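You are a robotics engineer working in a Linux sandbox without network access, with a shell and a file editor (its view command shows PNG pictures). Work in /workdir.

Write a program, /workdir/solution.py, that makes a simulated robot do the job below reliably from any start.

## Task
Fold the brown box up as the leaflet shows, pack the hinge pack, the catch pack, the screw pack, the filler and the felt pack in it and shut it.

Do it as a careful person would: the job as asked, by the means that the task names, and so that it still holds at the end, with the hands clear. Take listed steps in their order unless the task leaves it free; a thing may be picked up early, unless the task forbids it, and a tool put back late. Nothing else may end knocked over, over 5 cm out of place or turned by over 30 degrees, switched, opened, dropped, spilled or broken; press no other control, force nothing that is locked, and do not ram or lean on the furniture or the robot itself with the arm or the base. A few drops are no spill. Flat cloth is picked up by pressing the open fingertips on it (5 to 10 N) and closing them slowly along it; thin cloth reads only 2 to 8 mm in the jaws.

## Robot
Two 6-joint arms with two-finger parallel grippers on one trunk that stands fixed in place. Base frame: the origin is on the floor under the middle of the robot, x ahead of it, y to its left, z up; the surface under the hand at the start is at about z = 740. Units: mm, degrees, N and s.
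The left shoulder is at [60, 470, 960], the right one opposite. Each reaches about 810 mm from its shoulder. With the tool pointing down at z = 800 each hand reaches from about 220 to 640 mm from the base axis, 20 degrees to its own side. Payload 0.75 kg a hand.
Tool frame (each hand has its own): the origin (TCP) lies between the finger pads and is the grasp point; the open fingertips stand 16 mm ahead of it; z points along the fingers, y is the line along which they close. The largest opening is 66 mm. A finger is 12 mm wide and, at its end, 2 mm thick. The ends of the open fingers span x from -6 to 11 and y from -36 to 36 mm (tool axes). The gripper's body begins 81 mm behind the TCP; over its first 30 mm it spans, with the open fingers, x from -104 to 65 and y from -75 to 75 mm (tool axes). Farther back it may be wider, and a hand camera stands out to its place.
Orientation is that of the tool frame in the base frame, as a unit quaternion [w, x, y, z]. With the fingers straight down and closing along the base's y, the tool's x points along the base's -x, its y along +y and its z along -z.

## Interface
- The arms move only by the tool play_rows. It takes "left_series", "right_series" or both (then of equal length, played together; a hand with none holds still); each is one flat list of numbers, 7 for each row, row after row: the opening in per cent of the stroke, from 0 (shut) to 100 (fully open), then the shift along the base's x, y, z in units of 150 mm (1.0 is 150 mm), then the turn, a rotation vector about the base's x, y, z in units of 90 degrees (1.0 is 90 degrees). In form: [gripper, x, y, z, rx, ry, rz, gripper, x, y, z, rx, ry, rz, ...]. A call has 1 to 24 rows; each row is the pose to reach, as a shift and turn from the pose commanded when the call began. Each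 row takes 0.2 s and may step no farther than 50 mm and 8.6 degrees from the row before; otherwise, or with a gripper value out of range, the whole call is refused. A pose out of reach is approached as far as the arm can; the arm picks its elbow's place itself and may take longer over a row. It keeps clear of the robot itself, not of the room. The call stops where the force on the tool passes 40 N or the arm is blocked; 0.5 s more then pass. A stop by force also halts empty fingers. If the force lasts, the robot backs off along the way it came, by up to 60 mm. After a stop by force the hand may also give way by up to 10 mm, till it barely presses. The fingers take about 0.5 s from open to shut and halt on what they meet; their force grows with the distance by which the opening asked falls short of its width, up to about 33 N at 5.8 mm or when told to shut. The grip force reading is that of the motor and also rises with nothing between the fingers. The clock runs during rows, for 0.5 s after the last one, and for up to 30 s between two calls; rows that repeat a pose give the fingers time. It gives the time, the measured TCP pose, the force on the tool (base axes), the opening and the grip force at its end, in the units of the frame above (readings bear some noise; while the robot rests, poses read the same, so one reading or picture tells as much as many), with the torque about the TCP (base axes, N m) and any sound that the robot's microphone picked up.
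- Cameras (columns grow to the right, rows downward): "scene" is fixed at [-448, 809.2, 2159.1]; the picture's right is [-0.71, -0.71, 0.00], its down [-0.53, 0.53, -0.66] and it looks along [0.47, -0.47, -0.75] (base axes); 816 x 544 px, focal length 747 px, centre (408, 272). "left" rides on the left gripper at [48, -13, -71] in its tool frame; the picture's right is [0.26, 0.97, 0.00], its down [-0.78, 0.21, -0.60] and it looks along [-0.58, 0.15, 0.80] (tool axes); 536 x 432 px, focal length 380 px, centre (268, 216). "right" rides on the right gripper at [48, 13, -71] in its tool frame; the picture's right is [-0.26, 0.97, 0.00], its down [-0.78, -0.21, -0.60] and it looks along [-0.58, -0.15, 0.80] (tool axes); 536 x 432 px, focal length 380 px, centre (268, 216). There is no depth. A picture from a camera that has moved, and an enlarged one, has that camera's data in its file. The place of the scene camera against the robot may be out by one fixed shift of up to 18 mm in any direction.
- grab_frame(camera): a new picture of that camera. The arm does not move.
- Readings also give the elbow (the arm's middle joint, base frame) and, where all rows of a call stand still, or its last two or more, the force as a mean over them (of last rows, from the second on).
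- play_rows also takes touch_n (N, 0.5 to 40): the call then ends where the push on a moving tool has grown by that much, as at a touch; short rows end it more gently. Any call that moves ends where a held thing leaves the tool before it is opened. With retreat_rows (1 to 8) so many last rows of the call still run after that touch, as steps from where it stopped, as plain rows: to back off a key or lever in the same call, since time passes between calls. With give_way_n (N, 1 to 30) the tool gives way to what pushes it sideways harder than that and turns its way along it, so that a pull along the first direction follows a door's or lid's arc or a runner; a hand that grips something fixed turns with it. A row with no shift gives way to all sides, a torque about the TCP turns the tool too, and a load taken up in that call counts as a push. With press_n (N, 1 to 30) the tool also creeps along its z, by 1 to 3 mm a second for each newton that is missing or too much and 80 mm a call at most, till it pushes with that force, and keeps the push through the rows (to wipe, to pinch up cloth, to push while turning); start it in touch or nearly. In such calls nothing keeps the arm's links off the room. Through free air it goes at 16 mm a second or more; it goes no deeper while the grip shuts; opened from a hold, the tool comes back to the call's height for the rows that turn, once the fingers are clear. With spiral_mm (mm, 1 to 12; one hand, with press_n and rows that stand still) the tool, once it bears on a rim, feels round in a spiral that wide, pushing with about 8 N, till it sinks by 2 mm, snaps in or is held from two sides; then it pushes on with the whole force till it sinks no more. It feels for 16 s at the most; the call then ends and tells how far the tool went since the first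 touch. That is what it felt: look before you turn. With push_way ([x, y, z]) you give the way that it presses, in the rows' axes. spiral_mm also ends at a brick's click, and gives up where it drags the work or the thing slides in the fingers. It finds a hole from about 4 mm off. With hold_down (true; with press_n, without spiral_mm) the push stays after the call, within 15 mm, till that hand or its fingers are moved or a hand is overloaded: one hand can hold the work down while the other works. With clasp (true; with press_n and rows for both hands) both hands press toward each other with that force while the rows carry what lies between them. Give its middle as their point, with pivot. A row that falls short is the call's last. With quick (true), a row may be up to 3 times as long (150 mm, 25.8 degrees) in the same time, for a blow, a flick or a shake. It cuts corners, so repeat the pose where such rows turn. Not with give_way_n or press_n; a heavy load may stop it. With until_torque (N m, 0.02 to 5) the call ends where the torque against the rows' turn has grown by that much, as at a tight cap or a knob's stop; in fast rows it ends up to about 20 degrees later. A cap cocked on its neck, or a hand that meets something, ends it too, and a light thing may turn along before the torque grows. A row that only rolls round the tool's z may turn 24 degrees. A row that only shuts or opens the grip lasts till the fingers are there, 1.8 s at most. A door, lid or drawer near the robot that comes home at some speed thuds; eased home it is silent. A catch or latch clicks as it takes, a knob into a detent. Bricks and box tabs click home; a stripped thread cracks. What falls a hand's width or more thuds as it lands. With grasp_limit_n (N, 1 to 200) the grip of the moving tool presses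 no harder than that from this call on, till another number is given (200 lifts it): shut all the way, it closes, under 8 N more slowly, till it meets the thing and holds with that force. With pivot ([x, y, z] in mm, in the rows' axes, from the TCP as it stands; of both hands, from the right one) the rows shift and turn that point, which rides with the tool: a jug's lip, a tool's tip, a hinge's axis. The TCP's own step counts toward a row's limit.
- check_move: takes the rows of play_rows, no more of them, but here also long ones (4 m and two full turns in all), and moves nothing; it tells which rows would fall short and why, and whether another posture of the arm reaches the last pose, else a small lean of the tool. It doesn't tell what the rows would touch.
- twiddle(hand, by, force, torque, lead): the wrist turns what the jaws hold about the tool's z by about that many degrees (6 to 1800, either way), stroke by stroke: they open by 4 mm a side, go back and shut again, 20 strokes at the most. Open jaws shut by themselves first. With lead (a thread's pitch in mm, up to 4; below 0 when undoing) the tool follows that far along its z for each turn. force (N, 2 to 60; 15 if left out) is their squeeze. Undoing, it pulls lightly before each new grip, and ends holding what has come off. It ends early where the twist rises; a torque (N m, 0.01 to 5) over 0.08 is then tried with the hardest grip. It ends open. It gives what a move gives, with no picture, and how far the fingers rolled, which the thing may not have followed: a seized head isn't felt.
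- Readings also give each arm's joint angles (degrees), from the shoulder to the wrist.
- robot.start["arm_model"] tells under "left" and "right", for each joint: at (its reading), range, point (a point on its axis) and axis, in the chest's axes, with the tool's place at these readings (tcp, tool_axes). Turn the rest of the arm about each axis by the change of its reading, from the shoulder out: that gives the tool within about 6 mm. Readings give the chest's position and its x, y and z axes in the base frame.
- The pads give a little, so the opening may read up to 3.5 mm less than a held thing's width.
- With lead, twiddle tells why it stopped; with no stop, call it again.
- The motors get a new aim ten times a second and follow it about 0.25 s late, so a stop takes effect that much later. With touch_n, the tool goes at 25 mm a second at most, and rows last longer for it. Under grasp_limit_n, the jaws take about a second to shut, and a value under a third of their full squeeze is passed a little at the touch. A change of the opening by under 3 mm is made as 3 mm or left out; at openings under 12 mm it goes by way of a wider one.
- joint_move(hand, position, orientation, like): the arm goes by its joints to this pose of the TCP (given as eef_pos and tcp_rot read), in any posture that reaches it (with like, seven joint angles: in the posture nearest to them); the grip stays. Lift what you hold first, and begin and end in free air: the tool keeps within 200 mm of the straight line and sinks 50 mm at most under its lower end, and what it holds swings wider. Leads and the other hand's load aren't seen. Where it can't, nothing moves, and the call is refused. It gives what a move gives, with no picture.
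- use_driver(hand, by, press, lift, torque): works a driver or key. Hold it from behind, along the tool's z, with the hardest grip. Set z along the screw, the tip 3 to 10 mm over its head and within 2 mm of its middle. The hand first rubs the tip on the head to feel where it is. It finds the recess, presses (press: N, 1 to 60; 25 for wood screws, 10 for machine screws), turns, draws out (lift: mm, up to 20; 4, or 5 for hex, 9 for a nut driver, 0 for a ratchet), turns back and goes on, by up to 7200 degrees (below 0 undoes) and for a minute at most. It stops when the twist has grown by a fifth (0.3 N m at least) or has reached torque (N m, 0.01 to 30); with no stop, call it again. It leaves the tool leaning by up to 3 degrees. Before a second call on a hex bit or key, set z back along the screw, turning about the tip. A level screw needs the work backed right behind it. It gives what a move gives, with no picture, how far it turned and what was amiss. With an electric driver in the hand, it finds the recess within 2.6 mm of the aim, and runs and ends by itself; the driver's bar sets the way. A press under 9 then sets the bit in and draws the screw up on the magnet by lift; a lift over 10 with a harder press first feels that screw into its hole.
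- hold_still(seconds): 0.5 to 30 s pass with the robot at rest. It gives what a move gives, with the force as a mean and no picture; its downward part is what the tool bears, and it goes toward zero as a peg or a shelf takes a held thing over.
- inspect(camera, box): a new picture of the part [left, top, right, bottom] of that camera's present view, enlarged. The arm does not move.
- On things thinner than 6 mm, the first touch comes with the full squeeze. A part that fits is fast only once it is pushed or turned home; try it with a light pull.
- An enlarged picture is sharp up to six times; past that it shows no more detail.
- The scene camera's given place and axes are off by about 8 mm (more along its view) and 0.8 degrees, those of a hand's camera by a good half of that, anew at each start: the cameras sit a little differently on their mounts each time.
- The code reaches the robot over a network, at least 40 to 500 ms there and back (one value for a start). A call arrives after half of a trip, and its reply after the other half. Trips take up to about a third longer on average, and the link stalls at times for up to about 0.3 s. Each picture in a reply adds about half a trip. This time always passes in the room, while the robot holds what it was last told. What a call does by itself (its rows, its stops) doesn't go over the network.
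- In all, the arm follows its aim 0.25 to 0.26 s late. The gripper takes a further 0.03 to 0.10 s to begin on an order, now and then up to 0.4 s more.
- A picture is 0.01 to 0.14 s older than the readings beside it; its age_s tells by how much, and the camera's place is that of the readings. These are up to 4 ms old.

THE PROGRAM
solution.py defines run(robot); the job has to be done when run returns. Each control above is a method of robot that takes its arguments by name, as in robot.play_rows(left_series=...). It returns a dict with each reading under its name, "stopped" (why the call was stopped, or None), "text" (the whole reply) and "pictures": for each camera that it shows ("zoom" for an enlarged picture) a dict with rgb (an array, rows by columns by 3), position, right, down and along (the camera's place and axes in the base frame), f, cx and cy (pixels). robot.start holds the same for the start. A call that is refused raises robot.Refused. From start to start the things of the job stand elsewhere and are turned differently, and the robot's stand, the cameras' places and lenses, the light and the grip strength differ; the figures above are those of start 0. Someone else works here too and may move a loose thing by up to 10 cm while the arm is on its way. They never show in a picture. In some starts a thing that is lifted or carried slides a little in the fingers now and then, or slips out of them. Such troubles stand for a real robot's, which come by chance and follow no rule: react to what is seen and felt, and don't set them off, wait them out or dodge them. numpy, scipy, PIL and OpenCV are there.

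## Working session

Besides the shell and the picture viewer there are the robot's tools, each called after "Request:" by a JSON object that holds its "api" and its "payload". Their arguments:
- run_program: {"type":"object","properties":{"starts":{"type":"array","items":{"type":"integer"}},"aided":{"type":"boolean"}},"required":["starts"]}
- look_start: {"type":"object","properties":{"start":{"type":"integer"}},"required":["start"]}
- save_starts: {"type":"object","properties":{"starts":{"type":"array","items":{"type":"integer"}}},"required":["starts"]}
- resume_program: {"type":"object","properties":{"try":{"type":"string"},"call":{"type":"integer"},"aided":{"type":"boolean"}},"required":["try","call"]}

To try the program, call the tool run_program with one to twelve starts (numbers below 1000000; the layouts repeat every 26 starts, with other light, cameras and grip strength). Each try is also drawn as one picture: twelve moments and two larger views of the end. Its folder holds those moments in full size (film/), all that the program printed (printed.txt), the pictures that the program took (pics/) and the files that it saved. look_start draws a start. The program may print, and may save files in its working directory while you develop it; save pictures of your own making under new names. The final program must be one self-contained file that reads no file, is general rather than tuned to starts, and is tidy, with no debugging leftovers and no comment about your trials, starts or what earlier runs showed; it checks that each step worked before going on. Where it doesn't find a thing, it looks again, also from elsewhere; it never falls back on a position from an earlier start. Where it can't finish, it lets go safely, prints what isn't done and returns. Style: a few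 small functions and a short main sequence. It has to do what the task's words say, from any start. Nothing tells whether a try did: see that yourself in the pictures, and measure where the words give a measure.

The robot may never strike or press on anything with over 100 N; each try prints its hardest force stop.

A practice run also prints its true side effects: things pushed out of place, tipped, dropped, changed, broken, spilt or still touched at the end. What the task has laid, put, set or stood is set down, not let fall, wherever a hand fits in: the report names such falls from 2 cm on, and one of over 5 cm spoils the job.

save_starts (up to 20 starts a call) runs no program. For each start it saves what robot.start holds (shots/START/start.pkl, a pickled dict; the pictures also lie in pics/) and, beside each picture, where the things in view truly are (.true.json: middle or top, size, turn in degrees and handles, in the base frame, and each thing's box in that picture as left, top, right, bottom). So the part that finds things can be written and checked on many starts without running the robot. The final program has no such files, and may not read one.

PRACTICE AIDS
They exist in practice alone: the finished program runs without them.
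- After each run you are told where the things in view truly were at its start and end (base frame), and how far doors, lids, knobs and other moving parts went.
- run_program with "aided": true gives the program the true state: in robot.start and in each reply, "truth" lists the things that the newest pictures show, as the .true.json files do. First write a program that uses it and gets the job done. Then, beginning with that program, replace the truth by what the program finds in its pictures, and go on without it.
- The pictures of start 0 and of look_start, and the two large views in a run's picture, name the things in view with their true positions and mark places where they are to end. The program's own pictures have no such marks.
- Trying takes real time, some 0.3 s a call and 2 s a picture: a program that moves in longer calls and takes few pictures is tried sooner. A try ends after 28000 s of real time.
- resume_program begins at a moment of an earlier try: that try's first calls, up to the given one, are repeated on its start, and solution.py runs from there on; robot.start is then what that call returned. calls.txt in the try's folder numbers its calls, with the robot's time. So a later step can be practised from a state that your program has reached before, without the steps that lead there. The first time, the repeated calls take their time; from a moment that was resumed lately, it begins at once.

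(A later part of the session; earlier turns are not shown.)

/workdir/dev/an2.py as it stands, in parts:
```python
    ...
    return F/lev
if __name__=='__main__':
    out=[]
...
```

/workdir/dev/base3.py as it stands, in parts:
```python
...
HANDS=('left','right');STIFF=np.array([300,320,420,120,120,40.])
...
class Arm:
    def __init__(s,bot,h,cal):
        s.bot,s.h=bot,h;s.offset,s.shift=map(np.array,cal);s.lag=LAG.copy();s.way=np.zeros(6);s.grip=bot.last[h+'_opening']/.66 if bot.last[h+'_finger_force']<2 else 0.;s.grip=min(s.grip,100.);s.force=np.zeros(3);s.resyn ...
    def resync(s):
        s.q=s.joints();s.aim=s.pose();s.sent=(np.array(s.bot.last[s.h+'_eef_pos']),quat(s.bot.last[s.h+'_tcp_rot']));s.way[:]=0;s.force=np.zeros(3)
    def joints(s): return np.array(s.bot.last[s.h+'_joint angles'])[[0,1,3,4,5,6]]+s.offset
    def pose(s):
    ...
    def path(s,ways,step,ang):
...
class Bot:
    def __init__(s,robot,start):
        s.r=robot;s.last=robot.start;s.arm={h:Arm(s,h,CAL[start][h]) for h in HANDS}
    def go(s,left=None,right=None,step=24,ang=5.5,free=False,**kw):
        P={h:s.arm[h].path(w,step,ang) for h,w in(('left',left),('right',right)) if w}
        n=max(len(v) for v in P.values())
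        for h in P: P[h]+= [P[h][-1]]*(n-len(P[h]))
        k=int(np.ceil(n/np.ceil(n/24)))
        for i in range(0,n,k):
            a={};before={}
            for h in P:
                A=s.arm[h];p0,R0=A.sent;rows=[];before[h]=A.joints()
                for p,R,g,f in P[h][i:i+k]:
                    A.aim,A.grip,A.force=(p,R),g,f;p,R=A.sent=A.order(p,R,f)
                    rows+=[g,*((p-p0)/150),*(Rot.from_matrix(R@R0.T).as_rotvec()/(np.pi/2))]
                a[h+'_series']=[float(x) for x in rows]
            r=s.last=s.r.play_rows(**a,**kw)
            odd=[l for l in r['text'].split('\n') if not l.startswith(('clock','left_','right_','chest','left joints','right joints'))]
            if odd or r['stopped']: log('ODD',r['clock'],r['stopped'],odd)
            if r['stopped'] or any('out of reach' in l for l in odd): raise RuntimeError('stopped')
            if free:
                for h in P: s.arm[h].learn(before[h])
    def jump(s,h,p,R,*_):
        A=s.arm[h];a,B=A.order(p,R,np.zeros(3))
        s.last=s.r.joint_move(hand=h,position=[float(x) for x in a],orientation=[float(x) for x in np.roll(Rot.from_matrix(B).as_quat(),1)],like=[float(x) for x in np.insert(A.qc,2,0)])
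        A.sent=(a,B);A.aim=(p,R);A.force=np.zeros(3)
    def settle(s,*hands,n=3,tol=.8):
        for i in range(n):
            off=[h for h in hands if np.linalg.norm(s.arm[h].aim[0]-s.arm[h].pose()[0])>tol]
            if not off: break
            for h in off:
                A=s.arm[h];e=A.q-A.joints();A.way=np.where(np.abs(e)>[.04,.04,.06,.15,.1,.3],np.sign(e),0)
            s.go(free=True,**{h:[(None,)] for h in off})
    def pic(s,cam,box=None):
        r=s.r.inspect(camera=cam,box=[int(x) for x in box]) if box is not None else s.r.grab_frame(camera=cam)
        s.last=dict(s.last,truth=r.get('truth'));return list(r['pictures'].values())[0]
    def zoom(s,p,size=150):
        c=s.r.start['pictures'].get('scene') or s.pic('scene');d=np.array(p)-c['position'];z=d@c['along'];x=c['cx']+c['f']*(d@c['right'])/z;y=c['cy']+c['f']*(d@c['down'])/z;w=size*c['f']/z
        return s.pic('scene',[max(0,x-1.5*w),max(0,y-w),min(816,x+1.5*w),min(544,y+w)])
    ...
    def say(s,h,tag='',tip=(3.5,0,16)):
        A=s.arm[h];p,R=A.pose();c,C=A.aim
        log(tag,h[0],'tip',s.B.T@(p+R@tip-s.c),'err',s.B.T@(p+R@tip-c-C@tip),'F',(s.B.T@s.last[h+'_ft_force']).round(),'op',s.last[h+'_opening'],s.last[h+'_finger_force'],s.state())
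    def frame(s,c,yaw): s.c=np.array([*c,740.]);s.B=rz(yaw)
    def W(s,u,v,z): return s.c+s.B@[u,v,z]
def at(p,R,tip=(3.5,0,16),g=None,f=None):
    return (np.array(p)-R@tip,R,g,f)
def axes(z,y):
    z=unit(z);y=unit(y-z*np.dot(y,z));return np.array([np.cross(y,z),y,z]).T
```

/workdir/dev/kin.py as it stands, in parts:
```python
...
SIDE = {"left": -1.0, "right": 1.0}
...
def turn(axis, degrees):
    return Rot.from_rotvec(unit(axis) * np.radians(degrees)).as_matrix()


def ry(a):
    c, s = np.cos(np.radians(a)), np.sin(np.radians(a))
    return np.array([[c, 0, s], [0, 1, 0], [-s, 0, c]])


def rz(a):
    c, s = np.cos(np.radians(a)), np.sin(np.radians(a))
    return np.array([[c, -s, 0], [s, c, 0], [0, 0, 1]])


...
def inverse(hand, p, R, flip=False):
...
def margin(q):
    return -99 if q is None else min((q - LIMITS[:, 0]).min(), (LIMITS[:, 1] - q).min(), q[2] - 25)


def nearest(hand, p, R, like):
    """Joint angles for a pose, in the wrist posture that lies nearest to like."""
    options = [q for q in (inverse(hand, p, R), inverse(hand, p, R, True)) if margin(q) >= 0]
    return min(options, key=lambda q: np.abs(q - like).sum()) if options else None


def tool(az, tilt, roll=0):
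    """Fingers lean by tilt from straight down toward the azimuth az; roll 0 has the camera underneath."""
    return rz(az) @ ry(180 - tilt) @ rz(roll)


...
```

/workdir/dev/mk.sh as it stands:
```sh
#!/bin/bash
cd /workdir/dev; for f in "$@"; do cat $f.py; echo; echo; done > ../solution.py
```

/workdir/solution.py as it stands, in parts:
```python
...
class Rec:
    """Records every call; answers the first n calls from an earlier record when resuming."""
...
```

View /tmp/a.png

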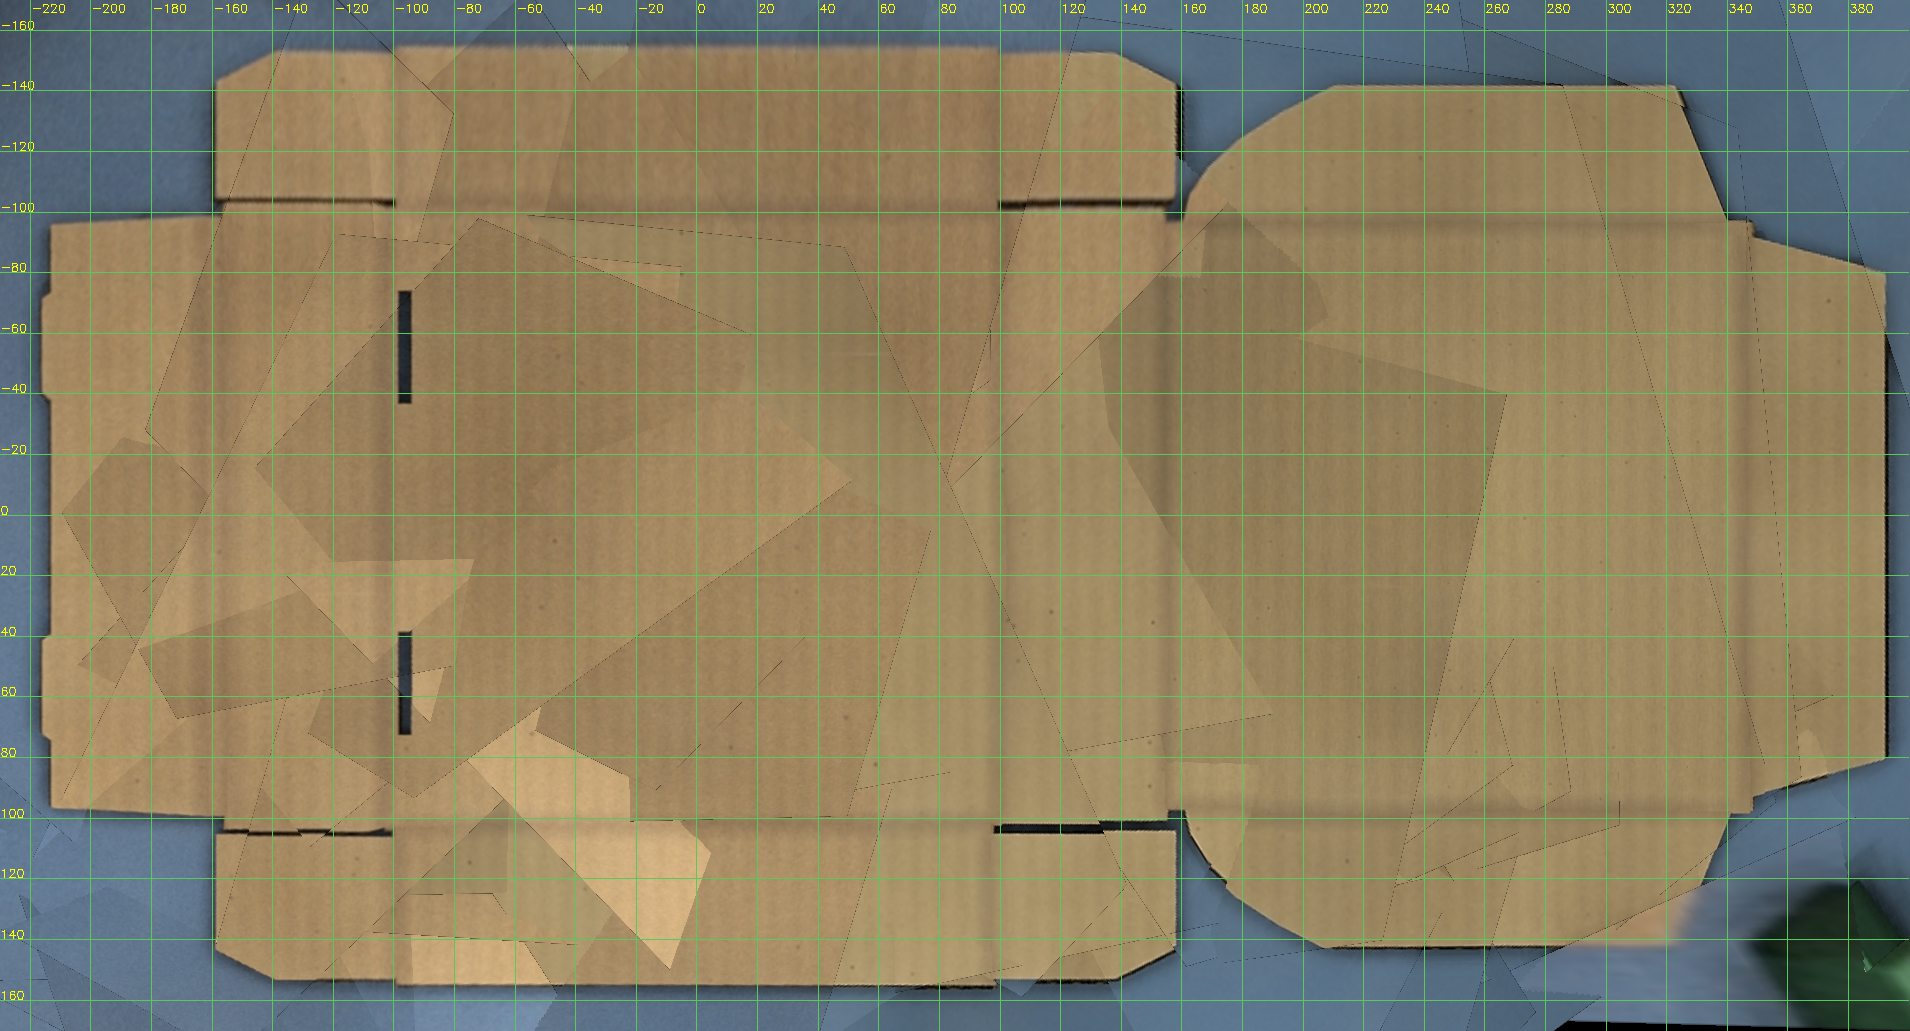

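```bash
cd /workdir/dev; cat > box.py <<'EOF'
def mirrored(half):
    return half + [(-u, v) for u, v in half[::-1]]


def make_panels():
    """For each panel: its parent, a point of its crease, the way it points from there, its flat outline."""
    panels = {
        "base": (None, None, None, mirrored([(101.5, -101.5), (101.5, 101.5)])),
        "front": ("base", (0, -101.5), (0, -1), mirrored([(103, -154.7), (103, -101.5)])),
        "top": ("front", (0, -154.7), (0, -1), mirrored([(99.5, -161.2), (99.5, -154.7)])),
        "inner": ("top", (0, -161.2), (0, -1), mirrored([(96.5, -213.5), (99.5, -161.2)])),
        "back": ("base", (0, 101.5), (0, 1), mirrored([(101.5, 101.5), (101.5, 154.6)])),
        "lid": ("back", (0, 154.6), (0, 1), mirrored([(97.5, 154.6), (97.5, 347.8)])),
        "flap": ("lid", (0, 347.8), (0, 1), mirrored([(92, 347.8), (80, 392)])),
    }
    ear = [(104.5, 98.2), (153.3, 98.2), (153.3, 139), (143.5, 158.5), (104.5, 158.5)]
    wing = [(97, 161), (105, 162.5), (115, 168), (125, 179), (134, 193), (142, 210), (142, 322), (97, 339.5)]
    for s in (1, -1):
        shaped = lambda outline, t=1: [(s * u, t * v) for u, v in outline][::s * t]
        panels["side", s] = ("base", (101.5 * s, 0), (s, 0), shaped([(101.5, -100), (155, -100), (155, 100), (101.5, 100)]))
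        panels["wing", s] = ("lid", (97 * s, 0), (s, 0), shaped(wing))
        for t in (1, -1):
            panels["ear", s, t] = (("side", s), (0, 98.2 * t), (0, t), shaped(ear, t))
    return panels


PANELS = make_panels()


def panel_frames(angles):
    """Turn and shift that take each panel from the flat blank's mid-plane to its place in the box's frame."""
    frames = {"base": (np.eye(3), np.array([0, 0, 1.5]))}
    for name, (parent, point, way, _) in list(PANELS.items())[1:]:
        R, t = frames[parent]
        fold, point = turn([way[1], -way[0], 0], angles.get(name, 0)), np.array([*point, 0])
        frames[name] = (R @ fold, t + R @ (point - fold @ point))
    return frames
EOF
cat > geom.py <<'EOF'
"""design-time clearance checks"""
from kin import *
exec(open('/workdir/dev/box.py').read())
from scipy.spatial import cKDTree
def boxpts(x,y,z,d=8):
    g=[np.linspace(a,b,max(2,int(abs(b-a)/d)+1)) for a,b in(x,y,z)];P=np.stack(np.meshgrid(*g,indexing='ij'),-1)
    m=np.ones(P.shape[:3],bool);m[1:-1,1:-1,1:-1]=0;return P[m]
def finger():
    P=[]
    for z in np.arange(16,-73,-3):
        x0=np.interp(z,[-72,-60,-55,16],[-19,-19,-26,-2]);x1=np.interp(z,[-72,-60,-50,-38,16],[20,20,29,24,10]);y0=np.interp(z,[-55,16],[6,0]);y1=np.interp(z,[-38,16],[24,2])
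        P+=[(x,y,z) for x in np.linspace(x0,x1,5) for y in(y0,y1)]
    return np.array(P)
FING=finger()
big=boxpts((-22,22),(-22,22),(-13,13))@ry(25).T+[-89,0,-114]
BODY={h:dict(rail=boxpts((-19,19),(-75,75),(-98,-72)),plate=boxpts((-38,30),(-25,25),(-132,-84)),big=np.r_[big,boxpts((-70,-38),(-10,10),(-130,-112))],cam=boxpts((44,64),(13*SIDE[h]-11,13*SIDE[h]+11),(-94,-71)),wrist=boxpts((-28,28),(-28,28),(-225,-132),12)) for h in SIDE}
def hand_parts(h,p,R,opening,q=None):
    d={k:v@R.T+p for k,v in BODY[h].items()}
    for s in(1,-1): d['f+' if s>0 else 'f-']=((FING+[0,opening/2,0])*[1,s,1])@R.T+p
    if q is not None:
        up=rz(SIDE[h]*q[0])@ry(q[1]);fo=up@ry(q[2]);d['fore']=boxpts((-22,22),(-32,32),(0,290),16)@fo.T+[60,-SIDE[h]*470,960]+up@[60,0,300]
    return d
def poly_dist(P,poly):
    a=np.array(poly,float);b=np.roll(a,-1,0);e=b-a;w=P[:,None,:2]-a;t=np.clip((w*e).sum(2)/(e*e).sum(1),0,1)
    d=np.linalg.norm(w-t[...,None]*e,axis=2).min(1);inside=(e[:,0]*w[...,1]-e[:,1]*w[...,0]>=0).all(1)
    return np.hypot(np.where(inside,0,d),P[:,2])-1.5
def box_clear(P,c,B,angles):
    P=(P-c)@B;return {n:poly_dist((P-t)@R,PANELS[n][3]).min() for n,(R,t) in panel_frames(angles).items()}
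EOF
cat > fake.py <<'EOF'
"""Kinematic stand-in for the robot: catches reach errors, near collisions and typos before a real try."""
import sys,pickle,json,numpy as np
sys.path.insert(0,'/workdir/dev')
from geom import *
class Fake:
    class Refused(Exception): pass
    def __init__(s,n,g):
        s.start=pickle.load(open(f'/workdir/shots/{n}/start.pkl','rb'));s.start['truth']=json.load(open(f'/workdir/shots/{n}/pics/000_scene.true.json'))['things'];s.G=g;g['FAKE']=s
        s.P={h:(np.array(s.start[h+'_eef_pos']),Rot.from_quat(np.roll(s.start[h+'_tcp_rot'],-1)).as_matrix()) for h in SIDE};s.t=0;s.g={h:100 for h in SIDE};s.q={h:inverse(h,*s.P[h]) for h in SIDE};s.n=0;s.bot=None
    def reply(s):
        r=dict(s.start,text='clock',clock=s.t,pictures={});s.n+=1
        for h,(p,R) in s.P.items():
            r[h+'_eef_pos']=list(p);r[h+'_tcp_rot']=list(np.roll(Rot.from_matrix(R).as_quat(),1));r[h+'_joint angles']=list(np.insert(s.q[h],2,0));r[h+'_opening']=s.g[h]*.66
        return r
    def play_rows(s,left_series=None,right_series=None,**k):
        for h,x in(('left',left_series),('right',right_series)):
            if not x: continue
            x=np.reshape(x,(-1,7));p0,R0=s.P[h];assert len(x)<=24
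            for r in x:
                p,R=p0+150*r[1:4],Rot.from_rotvec(r[4:]*np.pi/2).as_matrix()@R0;pp,RR=s.P[h]
                assert np.linalg.norm(p-pp)<=50 and np.degrees(Rot.from_matrix(R@RR.T).magnitude())<=8.6,'row too long'
                q=nearest(h,p,R,s.q[h])
                if q is None or np.abs(q-s.q[h]).max()>25: print('JOINTS',s.n,h,s.q[h],q)
                s.P[h]=(p,R);s.g[h]=r[0];s.q[h]=s.q[h] if q is None else q
        s.t+=.2*len(left_series or right_series)/7+.7;return s.reply()
    def joint_move(s,hand,position,orientation,like=None):
        s.P[hand]=(np.array(position),Rot.from_quat(np.roll(orientation,-1)).as_matrix());s.q[hand]=nearest(hand,*s.P[hand],np.delete(like,2));s.t+=3;return s.reply()
    def hold_still(s,seconds): s.t+=seconds;return s.reply()
    def grab_frame(s,camera): return dict(truth=s.start['truth'],pictures={camera:s.start['pictures'][camera]})
    def inspect(s,camera,box): return s.grab_frame(camera)
    def check(s,b,rows,tag):
        """rows: per hand list of (p,R,g,f); prints the least clearances"""
        low={}
        def note(k,v): low[k]=min(low.get(k,1e9),v)
        n=max(map(len,rows.values()));q={h:b.arm[h].q for h in SIDE}
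        for i in range(n):
            parts={}
            for h in SIDE:
                p,R,g,f=rows[h][i] if h in rows else (*b.arm[h].aim,b.arm[h].grip,0)
                qq=nearest(h,p-b.arm[h].shift,R,q[h])
                if qq is None: print('UNREACHABLE',tag,h,p,inverse(h,p,R));continue
                q[h]=qq;parts[h]=hand_parts(h,p,R,g*.66,qq)
                if h in rows: note(h[0]+' joints',margin(qq));note(h[0]+' sing',abs(qq[4]))
                for k,P in parts[h].items():
                    if h in rows:
                        if k[0]!='f' or k=='fore': note(f'{h[0]} {k} table',P[:,2].min()-740)
                        note(f'{h[0]} {k} platform',np.hypot(np.maximum(P[:,0]-170,0),np.maximum(P[:,2]-833,0)).min()-10)
                    for A in ([b.angles] if i<n-1 else [b.angles,b.next_angles]) if i in(0,n-1) or b.angles==b.next_angles else []:
                        if i==n-1 and A is b.angles and b.angles!=b.next_angles: continue
                        for nme,d in box_clear(P,b.c,b.B,A).items():
                            if not(k in('f+','f-') and nme=='base'): note(f'{h[0]} {k} {nme}',d)
            if len(parts)==2:
                T=cKDTree(np.vstack(list(parts['left'].values())));note('hands',T.query(np.vstack(list(parts['right'].values())))[0].min()-15)
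        bad={k:round(v) for k,v in low.items() if v<(3 if ' f+' in k or ' f-' in k else 8)}
        if bad: print(s.n,tag,bad)
if __name__=='__main__':
    g={};exec(compile(open('/workdir/solution.py').read(),'solution.py','exec'),g);f=Fake(int(sys.argv[1]),g)
    import os;os.makedirs('/tmp/fk',exist_ok=True);os.chdir('/tmp/fk');g['run'](f);print('fake ok',f.t,f.n)
EOF
python3 - <<'EOF'
s=open('base3.py').read()
s=s.replace("s.r=robot;s.last=robot.start;","s.r=robot;s.last=robot.start;s.angles={};s.next_angles={};s.tag='';")
s=s.replace("free=False,**kw):\n","free=False,to=None,**kw):\n        s.next_angles={**s.angles,**(to or {})}\n")
s=s.replace("        k=int(np.ceil(n/np.ceil(n/24)))\n","        k=int(np.ceil(n/np.ceil(n/24)))\n        if FAKE: FAKE.check(s,P,s.tag)\n        s.angles=s.next_angles\n")
s=s.replace("HANDS=(","FAKE=None;HANDS=(")
s=s.replace("    def frame(s,c,yaw)","""    def truth_frame(s):
        if FAKE: return
        T={t['name']:t for t in s.last.get('truth') or []};A=[];Bq=[]
        known={'brown box front wall':(0,-101.5),'brown box back wall':(0,101.5),'brown box right side':(101.5,0),'brown box left side':(-101.5,0)}
        for n,uv in known.items():
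            if n in T: A.append(uv);Bq.append(T[n]['pivot'][:2])
        if 'brown box' not in T: return
        A.append((0,0));Bq.append(T['brown box']['centre'][:2]);A=np.array(A,float);Bq=np.array(Bq,float);a=A-A.mean(0);c=Bq-Bq.mean(0)
        y=T['brown box']['yaw'];w=100.**2*.5
        yaw=np.degrees(np.arctan2((a[:,0]*c[:,1]-a[:,1]*c[:,0]).sum()+w*np.sin(np.radians(y)),(a*c).sum()+w*np.cos(np.radians(y))))
        s.frame(Bq.mean(0)-rz(yaw)[:2,:2]@A.mean(0),yaw)
    def frame(s,c,yaw)""")
open('base3.py','w').write(s)
EOF
cat > seq1.py <<'EOF'
def cs(a): return np.cos(np.radians(a)),np.sin(np.radians(a))
SHUT=(4,0,16)
def lowtip(R,y=0):
    return (10 if R[2,0]<-.08 else -2 if R[2,0]>.08 else 4,y,16)
def hold(b,h,u,v,R,force=25):
    t=lowtip(R);W=b.W
    b.go(**{h:[at(W(u,v,110),R,t,g=0),at(W(u,v,14),R,t)]},free=True);b.settle(h,n=1,tol=2)
    b.go(**{h:[at(W(u,v,3),R,t),at(W(u,v,3),R,t,f=[0,0,-force])]},step=8);b.say(h,'hold',t)
def let_go(b,h,up=110):
    p,R=b.arm[h].aim;b.go(**{h:[(p,R,None,[0,0,0]),(p+[0,0,up],R)]})
def side(b,s,V=-45,top=107):
    b.tag=f'side{s}';b.truth_frame();W,B=b.W,b.B;h='left';lean=25 if s>0 else 45
    c,n=cs(lean);R=B@turn([0,s,0],8)@axes([0,n,-c],np.array([-1.,0,0]));tip=(10,-33*s,16)
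    P=lambda r,a,dz=0,out=0: W(s*(101.5+r*cs(a)[0]+out*cs(a)[1]),V,1.5+r*cs(a)[1]-out*cs(a)[0]+dz)
    def force(a,N,F): c,n=cs(a);return B@[s*(-N*c-F*n),0,-N*n+F*c]
    b.go(left=[at(W(s*162,V,90),R,tip,g=100),at(W(s*162,V,10),R,tip)],free=True);b.settle(h);b.say(h,'over',tip)
    b.go(left=[at(W(s*162,V,0),R,tip,f=[0,0,-2]),at(W(s*155,V,0),R,tip),at(W(s*155,V,0),R,tip,f=force(0,9,-1))],step=4);b.say(h,'edge',tip)
    b.go(left=[at(P(53.5,a,0,1.2),R,tip,f=force(a,9,min(3.5,a/5))) for a in range(0,46,5)],to={('side',s):45});b.say(h,'lifted',tip)
    b.go(left=[at(P(53.5,35,0,1.2),R,tip,f=force(35,5,0)),at(P(62,30),R,tip,f=[0,0,0]),at(P(64,12),R,tip)],to={('side',s):28},step=6);b.say(h,'off',tip)
    way=[at(P(r,a,0,1.5),R,tip,f=force(a,0,F)) for r,a,F in [(52,16,0),(50,30,1),(48,45,3),(46,60,3.5),(44,75,3.5),(43,90,3.5),(43,top,3.5)]]
    b.go(left=way,step=6,to={('side',s):top});b.say(h,'pushed',tip)
    b.go(left=[at(P(46,70,0,3),R,tip,f=[0,0,0]),at(P(46,70,50,3),R,tip)],step=10,to={('side',s):90});b.say(h,'left',tip)
def ear(b,h,s,t,R,top=107):
    b.tag=f'ear{s}{t}';b.truth_frame();W=b.W
    def P(a,z,r=42,out=8): c,n=cs(a);return W(s*(101.5-r*n+out*c),t*(98.2+r*c+out*n),z)
    b.go(**{h:[at(P(-25,90),R,SHUT,g=0),at(P(-25,38),R,SHUT)]},free=True);b.say(h,'by ear',SHUT)
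    b.go(**{h:[at(P(a,38),R,SHUT) for a in np.linspace(-10,top,9)]},step=8,to={('ear',s,t):top});b.say(h,'ear',SHUT)
    b.go(**{h:[at(P(75,40),R,SHUT),at(P(75,90),R,SHUT)]},step=15,to={('ear',s,t):90});b.say(h,'ear left',SHUT)
def part1(b):
    W=b.W
    b.jump('right',*at(W(0,50,130),tool(72,30)));b.jump('left',*at(W(100,-60,130),tool(-90,25)))
    hold(b,'right',0,50,tool(72,30))
    side(b,1);side(b,-1);b.zoom(W(0,0,0),200)
    b.last=b.r.hold_still(seconds=10);b.say('left','waited')
    for s in(-1,1): ear(b,'left',s,-1,tool(-70,18))
    b.zoom(W(0,0,0),200)
def run(robot):
    b=Bot(Rec(robot),1);b.frame((407,13),169.56)
    part1(b)
EOF
./mk.sh kin box base3 rec seq1; python3 fake.py 1
```

```text
9 side1 {"l f- ('side', 1)": -1}
10 side1 {"l f- ('side', 1)": -1}
11 side1 {"l f- ('side', 1)": 3}
12 side1 {"l f- ('side', 1)": 0}
UNREACHABLE side-1 left [545.6  37.5 852.8] None
UNREACHABLE side-1 left [545.6  37.5 832.8] None
UNREACHABLE side-1 left [545.6  37.5 812.8] None
UNREACHABLE side-1 left [545.6  37.5 792.8] None
UNREACHABLE side-1 left [545.6  37.5 772.8] NoneTraceback (most recent call last):
  File "/workdir/dev/fake.py", line 58, in <module>
    import os;os.makedirs('/tmp/fk',exist_ok=True);os.chdir('/tmp/fk');g['run'](f);print('fake ok',f.t,f.n)
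                                                                       ~~~~~~~~^^^
  File "solution.py", line 285, in run
    part1(b)
    ~~~~~^^^
  File "solution.py", line 279, in part1
    side(b,1);side(b,-1);b.zoom(W(0,0,0),200)
              ~~~~^^^^^^
  File "solution.py", line 262, in side
    b.go(left=[at(W(s*162,V,90),R,tip,g=100),at(W(s*162,V,10),R,tip)],free=True);b.settle(h);b.say(h,'over',tip)
    ~~~~^^^^^^^^^^^^^^^^^^^^^^^^^^^^^^^^^^^^^^^^^^^^^^^^^^^^^^^^^^^^^^^^^^^^^^^^
  File "solution.py", line 173, in go
    A.aim,A.grip,A.force=(p,R),g,f;p,R=A.sent=A.order(p,R,f)
                                              ~~~~~~~^^^^^^^
  File "solution.py", line 137, in order
    if q is None: raise RuntimeError(f'reach {s.h} {p} {inverse(s.h,p-s.shift,R)}')
                  ^^^^^^^^^^^^^^^^^^^^^^^^^^^^^^^^^^^^^^^^^^^^^^^^^^^^^^^^^^^^^^^^^
RuntimeError: reach left [545.6  37.5 852.8] None
```

```bash
cd /workdir/dev; python3 - <<'EOF'
s=open('seq1.py').read()
s=s.replace("def side(b,s,V=-45,top=107):","def side(b,h,s,top=107):")
s=s.replace("h='left';lean=25 if s>0 else 45","t=SIDE[h];V=45*t;lean=25 if s>0 else 40")
s=s.replace("axes([0,n,-c],np.array([-1.,0,0]));tip=(10,-33*s,16)","axes([0,-t*n,-c],np.array([t,0,0]));tip=(10,33*s*t,16);go=lambda left,**k:b.go(**{h:left},**k)")
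a=s.index("    b.go(left=[at(W(s*162,V,90)");e=s.index("def ear(")
s=s[:a]+s[a:e].replace("b.go(left","go(left")+s[e:]
s=s[:s.index("def part1")]+'''def part1(b):
    W=b.W
    b.jump('right',*at(W(0,50,130),tool(72,30)));b.jump('left',*at(W(100,-60,130),tool(-90,25)))
    hold(b,'right',0,50,tool(72,30))
    side(b,'left',1);let_go(b,'right')
    b.go(right=[at(W(-90,70,130),tool(75,35))]);hold(b,'left',0,-50,tool(-85,30))
    side(b,'right',-1);b.zoom(W(0,0,0),200)
    b.last=b.r.hold_still(seconds=10);b.say('left','waited')
    for s in(-1,1): ear(b,'right',s,1,tool(65,20))
    let_go(b,'left');b.go(left=[at(W(0,-120,130),tool(-75,20))]);hold(b,'right',0,50,tool(72,25))
    for s in(1,-1): ear(b,'left',s,-1,tool(-65,20))
    b.zoom(W(0,0,0),200)
def run(robot):
    b=Bot(Rec(robot),1);b.frame((407,13),169.56)
    part1(b)
'''
open('seq1.py','w').write(s)
EOF
./mk.sh kin box base3 rec seq1; python3 fake.py 1 2>&1 | tail -40
```

```text
9 side1 {"l f- ('side', 1)": -1}
10 side1 {"l f- ('side', 1)": -1}
11 side1 {"l f- ('side', 1)": 3}
12 side1 {"l f- ('side', 1)": 0}
19 side-1 {"r f- ('side', -1)": -1}
20 side-1 {"r f- ('side', -1)": -1}
21 side-1 {"r f- ('side', -1)": 3}
22 side-1 {"r f- ('side', -1)": 0}
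26 ear-11 {"r f+ ('ear', -1, 1)": 1, "r f- ('ear', -1, 1)": 1}
29 ear11 {"r f+ ('ear', 1, 1)": -1, "r f- ('ear', 1, 1)": 2}
36 ear1-1 {"l f- ('ear', 1, -1)": -1}
39 ear-1-1 {"l f+ ('ear', -1, -1)": 1, "l f- ('ear', -1, -1)": 0}
fake ok 110.60000000000001 41
```

Request:
{"api": "run_program", "payload": {"starts": [1], "aided": true}}

```text
start 1: the program ran to its end; ended at 111 s after 46 calls; force stops 0; side effects: fit box is still touched; picture: runs/015_start1/film.png
truly, at the start (base frame, mm): brown box middle [407.0, 13.0, 741.0], turned 170.0 degrees; hinge pack middle [354.0, 287.0, 750.0], turned 129.0 degrees; brown box inside top [407.0, 12.0, 743.0], turned 170.0 degrees; catch pack middle [364.0, -473.0, 750.0], turned -135.0 degrees; screw pack middle [477.0, 304.0, 750.0], turned -156.0 degrees; filler middle [455.0, -459.0, 750.0], turned 169.0 degrees; felt pack middle [325.0, -393.0, 749.0], turned 177.0 degrees; brown box lid middle [361.0, -234.0, 741.0], turned to 0.0 degrees (shut 90.0, open 0.0); brown box right side middle [281.0, 37.0, 741.0], turned to 0.0 degrees (shut 90.0, open 0.0); brown box right lid wing middle [245.0, -216.0, 741.0], turned to 0.0 degrees (shut 90.0, open 0.0); brown box right front ear middle [304.0, 162.0, 741.0], turned to -0.0 degrees (shut 90.0, open 0.0); brown box back wall middle [384.0, -113.0, 741.0], turned to -0.0 degrees (shut 90.0, open 0.0); brown box lid flap middle [340.0, -350.0, 741.0], turned to 0.0 degrees (shut 90.0, open 0.0); brown box left lid wing middle [477.0, -259.0, 741.0], turned to 0.0 degrees (shut 90.0, open 0.0); brown box right back ear middle [258.0, -89.0, 741.0], turned to 0.0 degrees (shut 90.0, open 0.0); brown box front wall middle [430.0, 139.0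, 741.0], turned to -0.0 degrees (shut 90.0, open 0.0)
truly, at the end (base frame, mm): brown box middle [405.0, 11.0, 741.0], turned 168.0 degrees; hinge pack middle [354.0, 287.0, 750.0], turned 129.0 degrees; brown box inside top [405.0, 10.0, 743.0], turned 168.0 degrees; catch pack middle [364.0, -473.0, 750.0], turned -135.0 degrees; screw pack middle [477.0, 304.0, 750.0], turned -156.0 degrees; filler middle [455.0, -459.0, 750.0], turned 169.0 degrees; felt pack middle [323.0, -395.0, 749.0], turned 174.0 degrees; brown box back wall middle [378.0, -114.0, 741.0], turned to 0.1 degrees (shut 90.0, open 0.0); brown box front wall middle [432.0, 137.0, 742.0], turned to 0.0 degrees (shut 90.0, open 0.0); brown box left front ear middle [557.0, 108.0, 742.0], turned to 0.0 degrees (shut 90.0, open 0.0); brown box wall top middle [439.0, 166.0, 742.0], turned to -0.0 degrees (shut 90.0, open 0.0); brown box inner wall middle [445.0, 194.0, 742.0], turned to -0.0 degrees (shut 90.0, open 0.0); brown box right side middle [281.0, 38.0, 748.0], turned to 14.1 degrees (shut 90.0, open 0.0); brown box left side middle [530.0, -16.0, 742.0], turned to 0.0 degrees (shut 90.0, open 0.0); brown box right back ear middle [253.0, -86.0, 748.0], turned to 0.0 degrees (shut 90.0, open 0.0); brown box left back ear middle [503.0, -141.0, 742.0], turned to 0.1 degrees (shut 90.0, open 0.0)
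truly, parts that move: brown box lid turns from 90 (shut) to 0 (open) degrees: 0 at the start, -0.1 to 0 on the way, -0 at the end; brown box right side turns from 90 (shut) to 0 (open) degrees: 0 at the start, 0 to 37.7 on the way, 14.1 at the end; brown box right lid wing turns from 90 (shut) to 0 (open) degrees: 0 at the start, 0 to 0 on the way, -0 at the end; brown box right front ear turns from 90 (shut) to 0 (open) degrees: -0 at the start, -0 to -0 on the way, -0 at the end; brown box back wall turns from 90 (shut) to 0 (open) degrees: -0 at the start, -0 to 0.1 on the way, 0.1 at the end; brown box lid flap turns from 90 (shut) to 0 (open) degrees: 0 at the start, 0 to 0 on the way, 0 at the end; brown box left lid wing turns from 90 (shut) to 0 (open) degrees: 0 at the start, 0 to 0 on the way, 0 at the end; brown box right back ear turns from 90 (shut) to 0 (open) degrees: 0 at the start, 0 to 0 on the way, 0 at the end
```

```bash
cd /workdir; cat runs/015_start1/log.txt
```

```text
hold r tip [-0.8 50.6  3.4] err [-0.8  0.6  0.4] F [ 1. -1. 22.] op 0.0 25.7 [407.0, 13.0, 741.0] 170.0 t0 
over l tip [162.2 -44.5  11.3] err [0.2 0.5 1.3] F [ 1.  1. -2.] op 65.9 0.1 [407.0, 13.0, 741.0] 170.0 t0 rs=0 bw=0
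edge l tip [153.7 -46.2   0. ] err [-1.3 -1.2  0. ] F [ 7. -2.  2.] op 65.9 0.2 [407.0, 13.0, 741.0] 170.0 t0 bw=0
lifted l tip [142.5 -46.9  33.1] err [ 2.4 -1.9 -5.4] F [ 6.  0. -5.] op 65.9 0.4 [408.0, 13.0, 741.0] 169.0 t0 rs=38 bw=0 lbe=0
off l tip [165.  -46.1  15.1] err [ 0.9 -1.1  0.3] F [-0. -0.  2.] op 65.9 0.1 [408.0, 13.0, 741.0] 169.0 t0 rs=14 bw=0 lbe=0 l=-0
pushed l tip [ 89.2 -47.4  42.6] err [-1.1 -2.4 -0.5] F [ 3. -2.  1.] op 65.9 0.0 [408.0, 13.0, 741.0] 169.0 t0 bw=0 rs=14 ls=0 lbe=0
left l tip [122.4 -44.9  93.9] err [2.3 0.1 0.2] F [-1.  1. -3.] op 65.9 0.0 [408.0, 13.0, 741.0] 169.0 t0 bw=0 rs=14 ls=0 lbe=0 l=-0
hold l tip [  0.  -51.7   3.2] err [ 0.  -1.7  0.2] F [ 3. -6. 26.] op 0.0 26.0 [408.0, 12.0, 741.0] 169.0 t0 rs=14 ls=0 lbe=0
over r tip [-160.9   45.4    9.8] err [ 1.1  0.4 -0.2] F [ 1.  1. -1.] op 65.9 0.0 [408.0, 12.0, 741.0] 169.0 t0 ls=0 lbe=0 rs=14
edge r tip [-154.2   44.4    1.1] err [ 0.8 -0.6  1.1] F [-9. -1.  1.] op 65.9 0.7 [408.0, 12.0, 741.0] 169.0 t0 lbe=0 rs=14
lifted r tip [-126.8   43.9   24.9] err [ 13.4  -1.1 -13.6] F [-4. -4. -2.] op 65.9 0.1 [405.0, 11.0, 741.0] 168.0 t0 lbe=0 rs=14
off r tip [-162.3   44.9   13. ] err [ 1.8 -0.1 -1.8] F [5. 4. 1.] op 65.9 0.0 [405.0, 11.0, 741.0] 168.0 t0 lbe=0 rs=14
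pushed r tip [-86.7  43.8  39.7] err [ 3.7 -1.2 -3.3] F [-3. -3. -1.] op 65.9 0.1 [405.0, 11.0, 741.0] 168.0 t0 lbe=0 rs=14
left r tip [-120.9   48.    88.9] err [-0.8  3.  -4.8] F [ 1.  1. -2.] op 65.9 0.0 [405.0, 11.0, 741.0] 168.0 t0 rs=14 lbe=0
waited l tip [  1.  -44.5   6.6] err [1.3 0.7 0.4] F [ 4. -2. 25.] op 0.0 25.6 [405.0, 10.0, 741.0] 168.0 t0 rs=14 lbe=0
by ear r tip [-126.3  133.2   39.1] err [0.2 0.3 1.1] F [-1. -1.  0.] op 0.0 25.8 [405.0, 10.0, 741.0] 168.0 t0 lbe=0 rs=14
ear r tip [-60.2  95.8  37.3] err [-1.2  2.2 -0.7] F [2. 5. 0.] op 0.0 25.6 [405.0, 10.0, 741.0] 168.0 t0 lbe=0 rs=14
ear left r tip [-62.6 117.   89.1] err [ 0.4  0.2 -0.9] F [ 0.  1. -3.] op 0.0 25.3 [405.0, 10.0, 741.0] 168.0 t0 lbe=0 rs=14
by ear r tip [127.  131.5  41. ] err [ 0.5 -1.4  3. ] F [0. 0. 2.] op 0.0 26.1 [405.0, 10.0, 741.0] 168.0 t0 rs=14
ear r tip [58.4 94.8 38.1] err [-0.6  1.2  0.1] F [1. 4. 1.] op 0.0 26.0 [405.0, 10.0, 741.0] 168.0 t0 rs=14
ear left r tip [ 61.2 117.3  91.7] err [-1.8  0.5  1.7] F [ 0.  1. -2.] op 0.0 25.5 [405.0, 10.0, 741.0] 168.0 t0 rs=14
hold r tip [-0.  48.4  3.1] err [-0.  -1.6  0.1] F [-2. -3. 18.] op 0.0 25.8 [405.0, 11.0, 741.0] 168.0 t0 rs=14 lbe=0
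by ear l tip [ 127.9 -134.4   38.5] err [ 1.4 -1.6  0.5] F [-1. -0.  2.] op 0.0 25.9 [405.0, 11.0, 741.0] 168.0 t0 bw=0 rs=14 lbe=0
ear l tip [ 60.4 -94.7  36.4] err [ 1.4 -1.2 -1.6] F [ 3. -2.  1.] op 0.0 25.5 [405.0, 11.0, 741.0] 168.0 t0 bw=0 rs=14 lbe=0
ear left l tip [  63.7 -117.5   90.1] err [ 0.7 -0.7  0.1] F [-0. -0. -3.] op 0.0 26.3 [405.0, 11.0, 741.0] 168.0 t0 bw=0 rs=14 lbe=0
by ear l tip [-125.1 -131.7   34. ] err [ 1.4  1.2 -4. ] F [-1.  0.  1.] op 0.0 25.7 [405.0, 11.0, 741.0] 168.0 t0 bw=0 rs=14 lbe=0
ear l tip [-57.2 -94.2  37.8] err [ 1.8 -0.6 -0.2] F [ 4. -2.  1.] op 0.0 25.9 [405.0, 11.0, 741.0] 168.0 t0 bw=0 rs=14 lbe=0
ear left l tip [ -60.1 -116.7   85.1] err [ 2.9  0.1 -4.9] F [-0.  0. -2.] op 0.0 26.0 [405.0, 11.0, 741.0] 168.0 t0 bw=0 rs=14 lbe=0
```

```bash
cd /workdir/dev; python3 - <<'EOF'
s=open('seq1.py').read()
a=s.index("def side(");e=s.index("def ear(")
s=s[:a]+'''def angle(b,name):
    for t in b.last.get('truth') or []:
        if t['name']=='brown box '+name: return t['now']
def against(b,h,ways,**k):
    """moves h while the other hand, which holds the work down, pushes back"""
    o='left' if h=='right' else 'right';A=b.arm[o];rows=b.arm[h].path(ways,k.pop('step',24),5.5)
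    b.go(**{h:rows,o:[(None,None,None,[-f[0],-f[1],A.force[2]]) for *_,f in rows]},step=45,**k)
def side(b,h,s,tops=(107,)):
    b.tag=f'side{s}';b.truth_frame();W=b.W;B=b.B;t=SIDE[h];V=45*t;lean=25 if s>0 else 33
    c,n=cs(lean);R=B@turn([0,s,0],6)@axes([0,-t*n,-c],np.array([t,0,0]));tip=(10,33*s*t,16);go=lambda left,**k:b.go(**{h:left},**k)
    P=lambda r,a,dz=0,out=0: W(s*(101.5+r*cs(a)[0]+out*cs(a)[1]),V,1.5+r*cs(a)[1]-out*cs(a)[0]+dz)
    def force(a,N,F): c,n=cs(a);return B@[s*(-N*c-F*n),0,-N*n+F*c]
    go([at(W(s*162,V,90),R,tip,g=100),at(W(s*162,V,10),R,tip)],free=True);b.settle(h);b.say(h,'over',tip)
    go([at(W(s*160,V,0),R,tip,f=[0,0,-6])],step=4);b.say(h,'table',tip)
    against(b,h,[at(W(s*155,V,0),R,tip,f=force(0,3,-5)),at(W(s*155,V,0),R,tip,f=force(0,12,-3))],step=4);b.say(h,'edge',tip)
    against(b,h,[at(P(53.5,a,0,1.2),R,tip,f=force(a,11,min(3.5,a/5))) for a in range(0,46,5)],to={('side',s):45});b.say(h,'lifted',tip)
    against(b,h,[at(P(53.5,30,0,1.2),R,tip,f=force(30,4,0)),at(P(62,25),R,tip,f=[0,0,0]),at(P(64,1),R,tip)],to={('side',s):18},step=6);b.say(h,'off',tip)
    way=[at(P(53.5,a,-d,1.5),R,tip,f=force(a,N,F)) for a,d,N,F in [(15,13,0,0),(15,13,7,0),(25,13,7,3),(35,13,6,4),(45,13,5,4),(60,12,2,4)]]
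    against(b,h,way,step=6,to={('side',s):60});b.say(h,'half',tip)
    for top in tops:
        against(b,h,[at(P(43,a,0,1.5),R,tip,f=force(a,0,4)) for a in [*range(75,top,15),top]],step=6,to={('side',s):top});b.say(h,f'pushed {top}',tip)
        against(b,h,[at(P(44,a,0,3),R,tip,f=[0,0,0]) for a in [*range(top-10,55,-15),55]],step=10,to={('side',s):60});b.say(h,'back',tip)
    go([at(P(60,45,0,3),R,tip),at(P(60,45,60,3),R,tip)],step=15,to={('side',s):90});b.say(h,'left',tip)
'''+s[e:]
s=s[:s.index("def part1")]+'''def part1(b):
    W=b.W
    b.jump('right',*at(W(0,50,130),tool(72,30)));b.jump('left',*at(W(100,-60,130),tool(-90,25)))
    hold(b,'right',0,50,tool(72,30))
    side(b,'left',1,(90,105,120,135));let_go(b,'right')
    b.go(right=[at(W(-90,70,130),tool(75,35))]);hold(b,'left',0,-50,tool(-85,30))
    side(b,'right',-1,(120,));b.zoom(W(0,0,0),200)
    for i in range(3): b.last=b.r.hold_still(seconds=10);b.say('left','waited')
def run(robot):
    b=Bot(Rec(robot),1);b.frame((407,13),169.56)
    part1(b)
'''
open('seq1.py','w').write(s)
EOF
./mk.sh kin box base3 rec seq1; python3 fake.py 1 2>&1 | tail -40
```

```text
10 side1 {"l f- ('side', 1)": -1}
11 side1 {"l f- ('side', 1)": -1}
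12 side1 {"l f- ('side', 1)": 3}
13 side1 {"l f- ('side', 1)": 2}
14 side1 {"l f- ('side', 1)": -1}
15 side1 {"l f- ('side', 1)": 1}
16 side1 {"l f- ('side', 1)": -1}
17 side1 {"l f- ('side', 1)": 1}
18 side1 {"l f- ('side', 1)": -1}
19 side1 {"l f- ('side', 1)": 1}
20 side1 {"l f- ('side', 1)": -1, 'hands': 1}
21 side1 {"l f- ('side', 1)": 1}
29 side-1 {"r f- ('side', -1)": -1}
30 side-1 {"r f- ('side', -1)": -1}
31 side-1 {"r f- ('side', -1)": 3}
32 side-1 {"r f- ('side', -1)": 2}
33 side-1 {"r f- ('side', -1)": -1}
34 side-1 {"r f- ('side', -1)": 1}
fake ok 107.6 39
```

Request:
{"api": "run_program", "payload": {"starts": [1], "aided": true}}

```text
start 1: the program ran to its end; ended at 110 s after 44 calls; force stops 0; side effects: fit box is still touched; picture: runs/016_start1/film.png
truly, at the start (base frame, mm): brown box middle [407.0, 13.0, 741.0], turned 170.0 degrees; hinge pack middle [354.0, 287.0, 750.0], turned 129.0 degrees; brown box inside top [407.0, 12.0, 743.0], turned 170.0 degrees; catch pack middle [364.0, -473.0, 750.0], turned -135.0 degrees; screw pack middle [477.0, 304.0, 750.0], turned -156.0 degrees; filler middle [455.0, -459.0, 750.0], turned 169.0 degrees; felt pack middle [325.0, -393.0, 749.0], turned 177.0 degrees; brown box lid middle [361.0, -234.0, 741.0], turned to 0.0 degrees (shut 90.0, open 0.0); brown box right side middle [281.0, 37.0, 741.0], turned to 0.0 degrees (shut 90.0, open 0.0); brown box right lid wing middle [245.0, -216.0, 741.0], turned to 0.0 degrees (shut 90.0, open 0.0); brown box right front ear middle [304.0, 162.0, 741.0], turned to -0.0 degrees (shut 90.0, open 0.0); brown box back wall middle [384.0, -113.0, 741.0], turned to -0.0 degrees (shut 90.0, open 0.0); brown box lid flap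 middle [340.0, -350.0, 741.0], turned to 0.0 degrees (shut 90.0, open 0.0); brown box left lid wing middle [477.0, -259.0, 741.0], turned to 0.0 degrees (shut 90.0, open 0.0); brown box right back ear middle [258.0, -89.0, 741.0], turned to 0.0 degrees (shut 90.0, open 0.0); brown box front wall middle [430.0, 139.0, 741.0], turned to -0.0 degrees (shut 90.0, open 0.0)
truly, at the end (base frame, mm): brown box middle [403.0, 10.0, 741.0], turned 165.0 degrees; hinge pack middle [354.0, 287.0, 750.0], turned 129.0 degrees; brown box inside top [402.0, 8.0, 743.0], turned 165.0 degrees; catch pack middle [364.0, -473.0, 750.0], turned -135.0 degrees; screw pack middle [477.0, 304.0, 750.0], turned -156.0 degrees; filler middle [455.0, -459.0, 750.0], turned 169.0 degrees; felt pack middle [322.0, -397.0, 749.0], turned 172.0 degrees; brown box front wall middle [437.0, 134.0, 742.0], turned to 0.2 degrees (shut 90.0, open 0.0); brown box wall top middle [445.0, 163.0, 742.0], turned to -0.0 degrees (shut 90.0, open 0.0); brown box left side middle [518.0, -21.0, 761.0], turned to 48.4 degrees (shut 90.0, open 0.0); brown box right side middle [295.0, 40.0, 766.0], turned to 66.1 degrees (shut 90.0, open 0.0); brown box right front ear middle [328.0, 163.0, 766.0], turned to -0.0 degrees (shut 90.0, open 0.0); brown box inner wall middle [452.0, 191.0, 742.0], turned to -0.0 degrees (shut 90.0, open 0.0); brown box left front ear middle [551.0, 102.0, 761.0], turned to 0.0 degrees (shut 90.0, open 0.0); brown box left back ear middle [484.0, -144.0, 761.0], turned to 0.1 degrees (shut 90.0, open 0.0); brown box back wall middle [369.0, -114.0, 741.0], turned to 0.0 degrees (shut 90.0, open 0.0)
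truly, parts that move: brown box lid turns from 90 (shut) to 0 (open) degrees: 0 at the start, -0.1 to 0 on the way, -0.1 at the end; brown box right side turns from 90 (shut) to 0 (open) degrees: 0 at the start, 0 to 132.3 on the way, 66.1 at the end; brown box right lid wing turns from 90 (shut) to 0 (open) degrees: 0 at the start, 0 to 0 on the way, 0 at the end; brown box right front ear turns from 90 (shut) to 0 (open) degrees: -0 at the start, -0 to -0 on the way, -0 at the end; brown box back wall turns from 90 (shut) to 0 (open) degrees: -0 at the start, -0 to 0.1 on the way, 0 at the end; brown box lid flap turns from 90 (shut) to 0 (open) degrees: 0 at the start, 0 to 0 on the way, 0 at the end; brown box left lid wing turns from 90 (shut) to 0 (open) degrees: 0 at the start, 0 to 0 on the way, 0 at the end; brown box right back ear turns from 90 (shut) to 0 (open) degrees: 0 at the start, 0 to 0 on the way, 0 at the end
```

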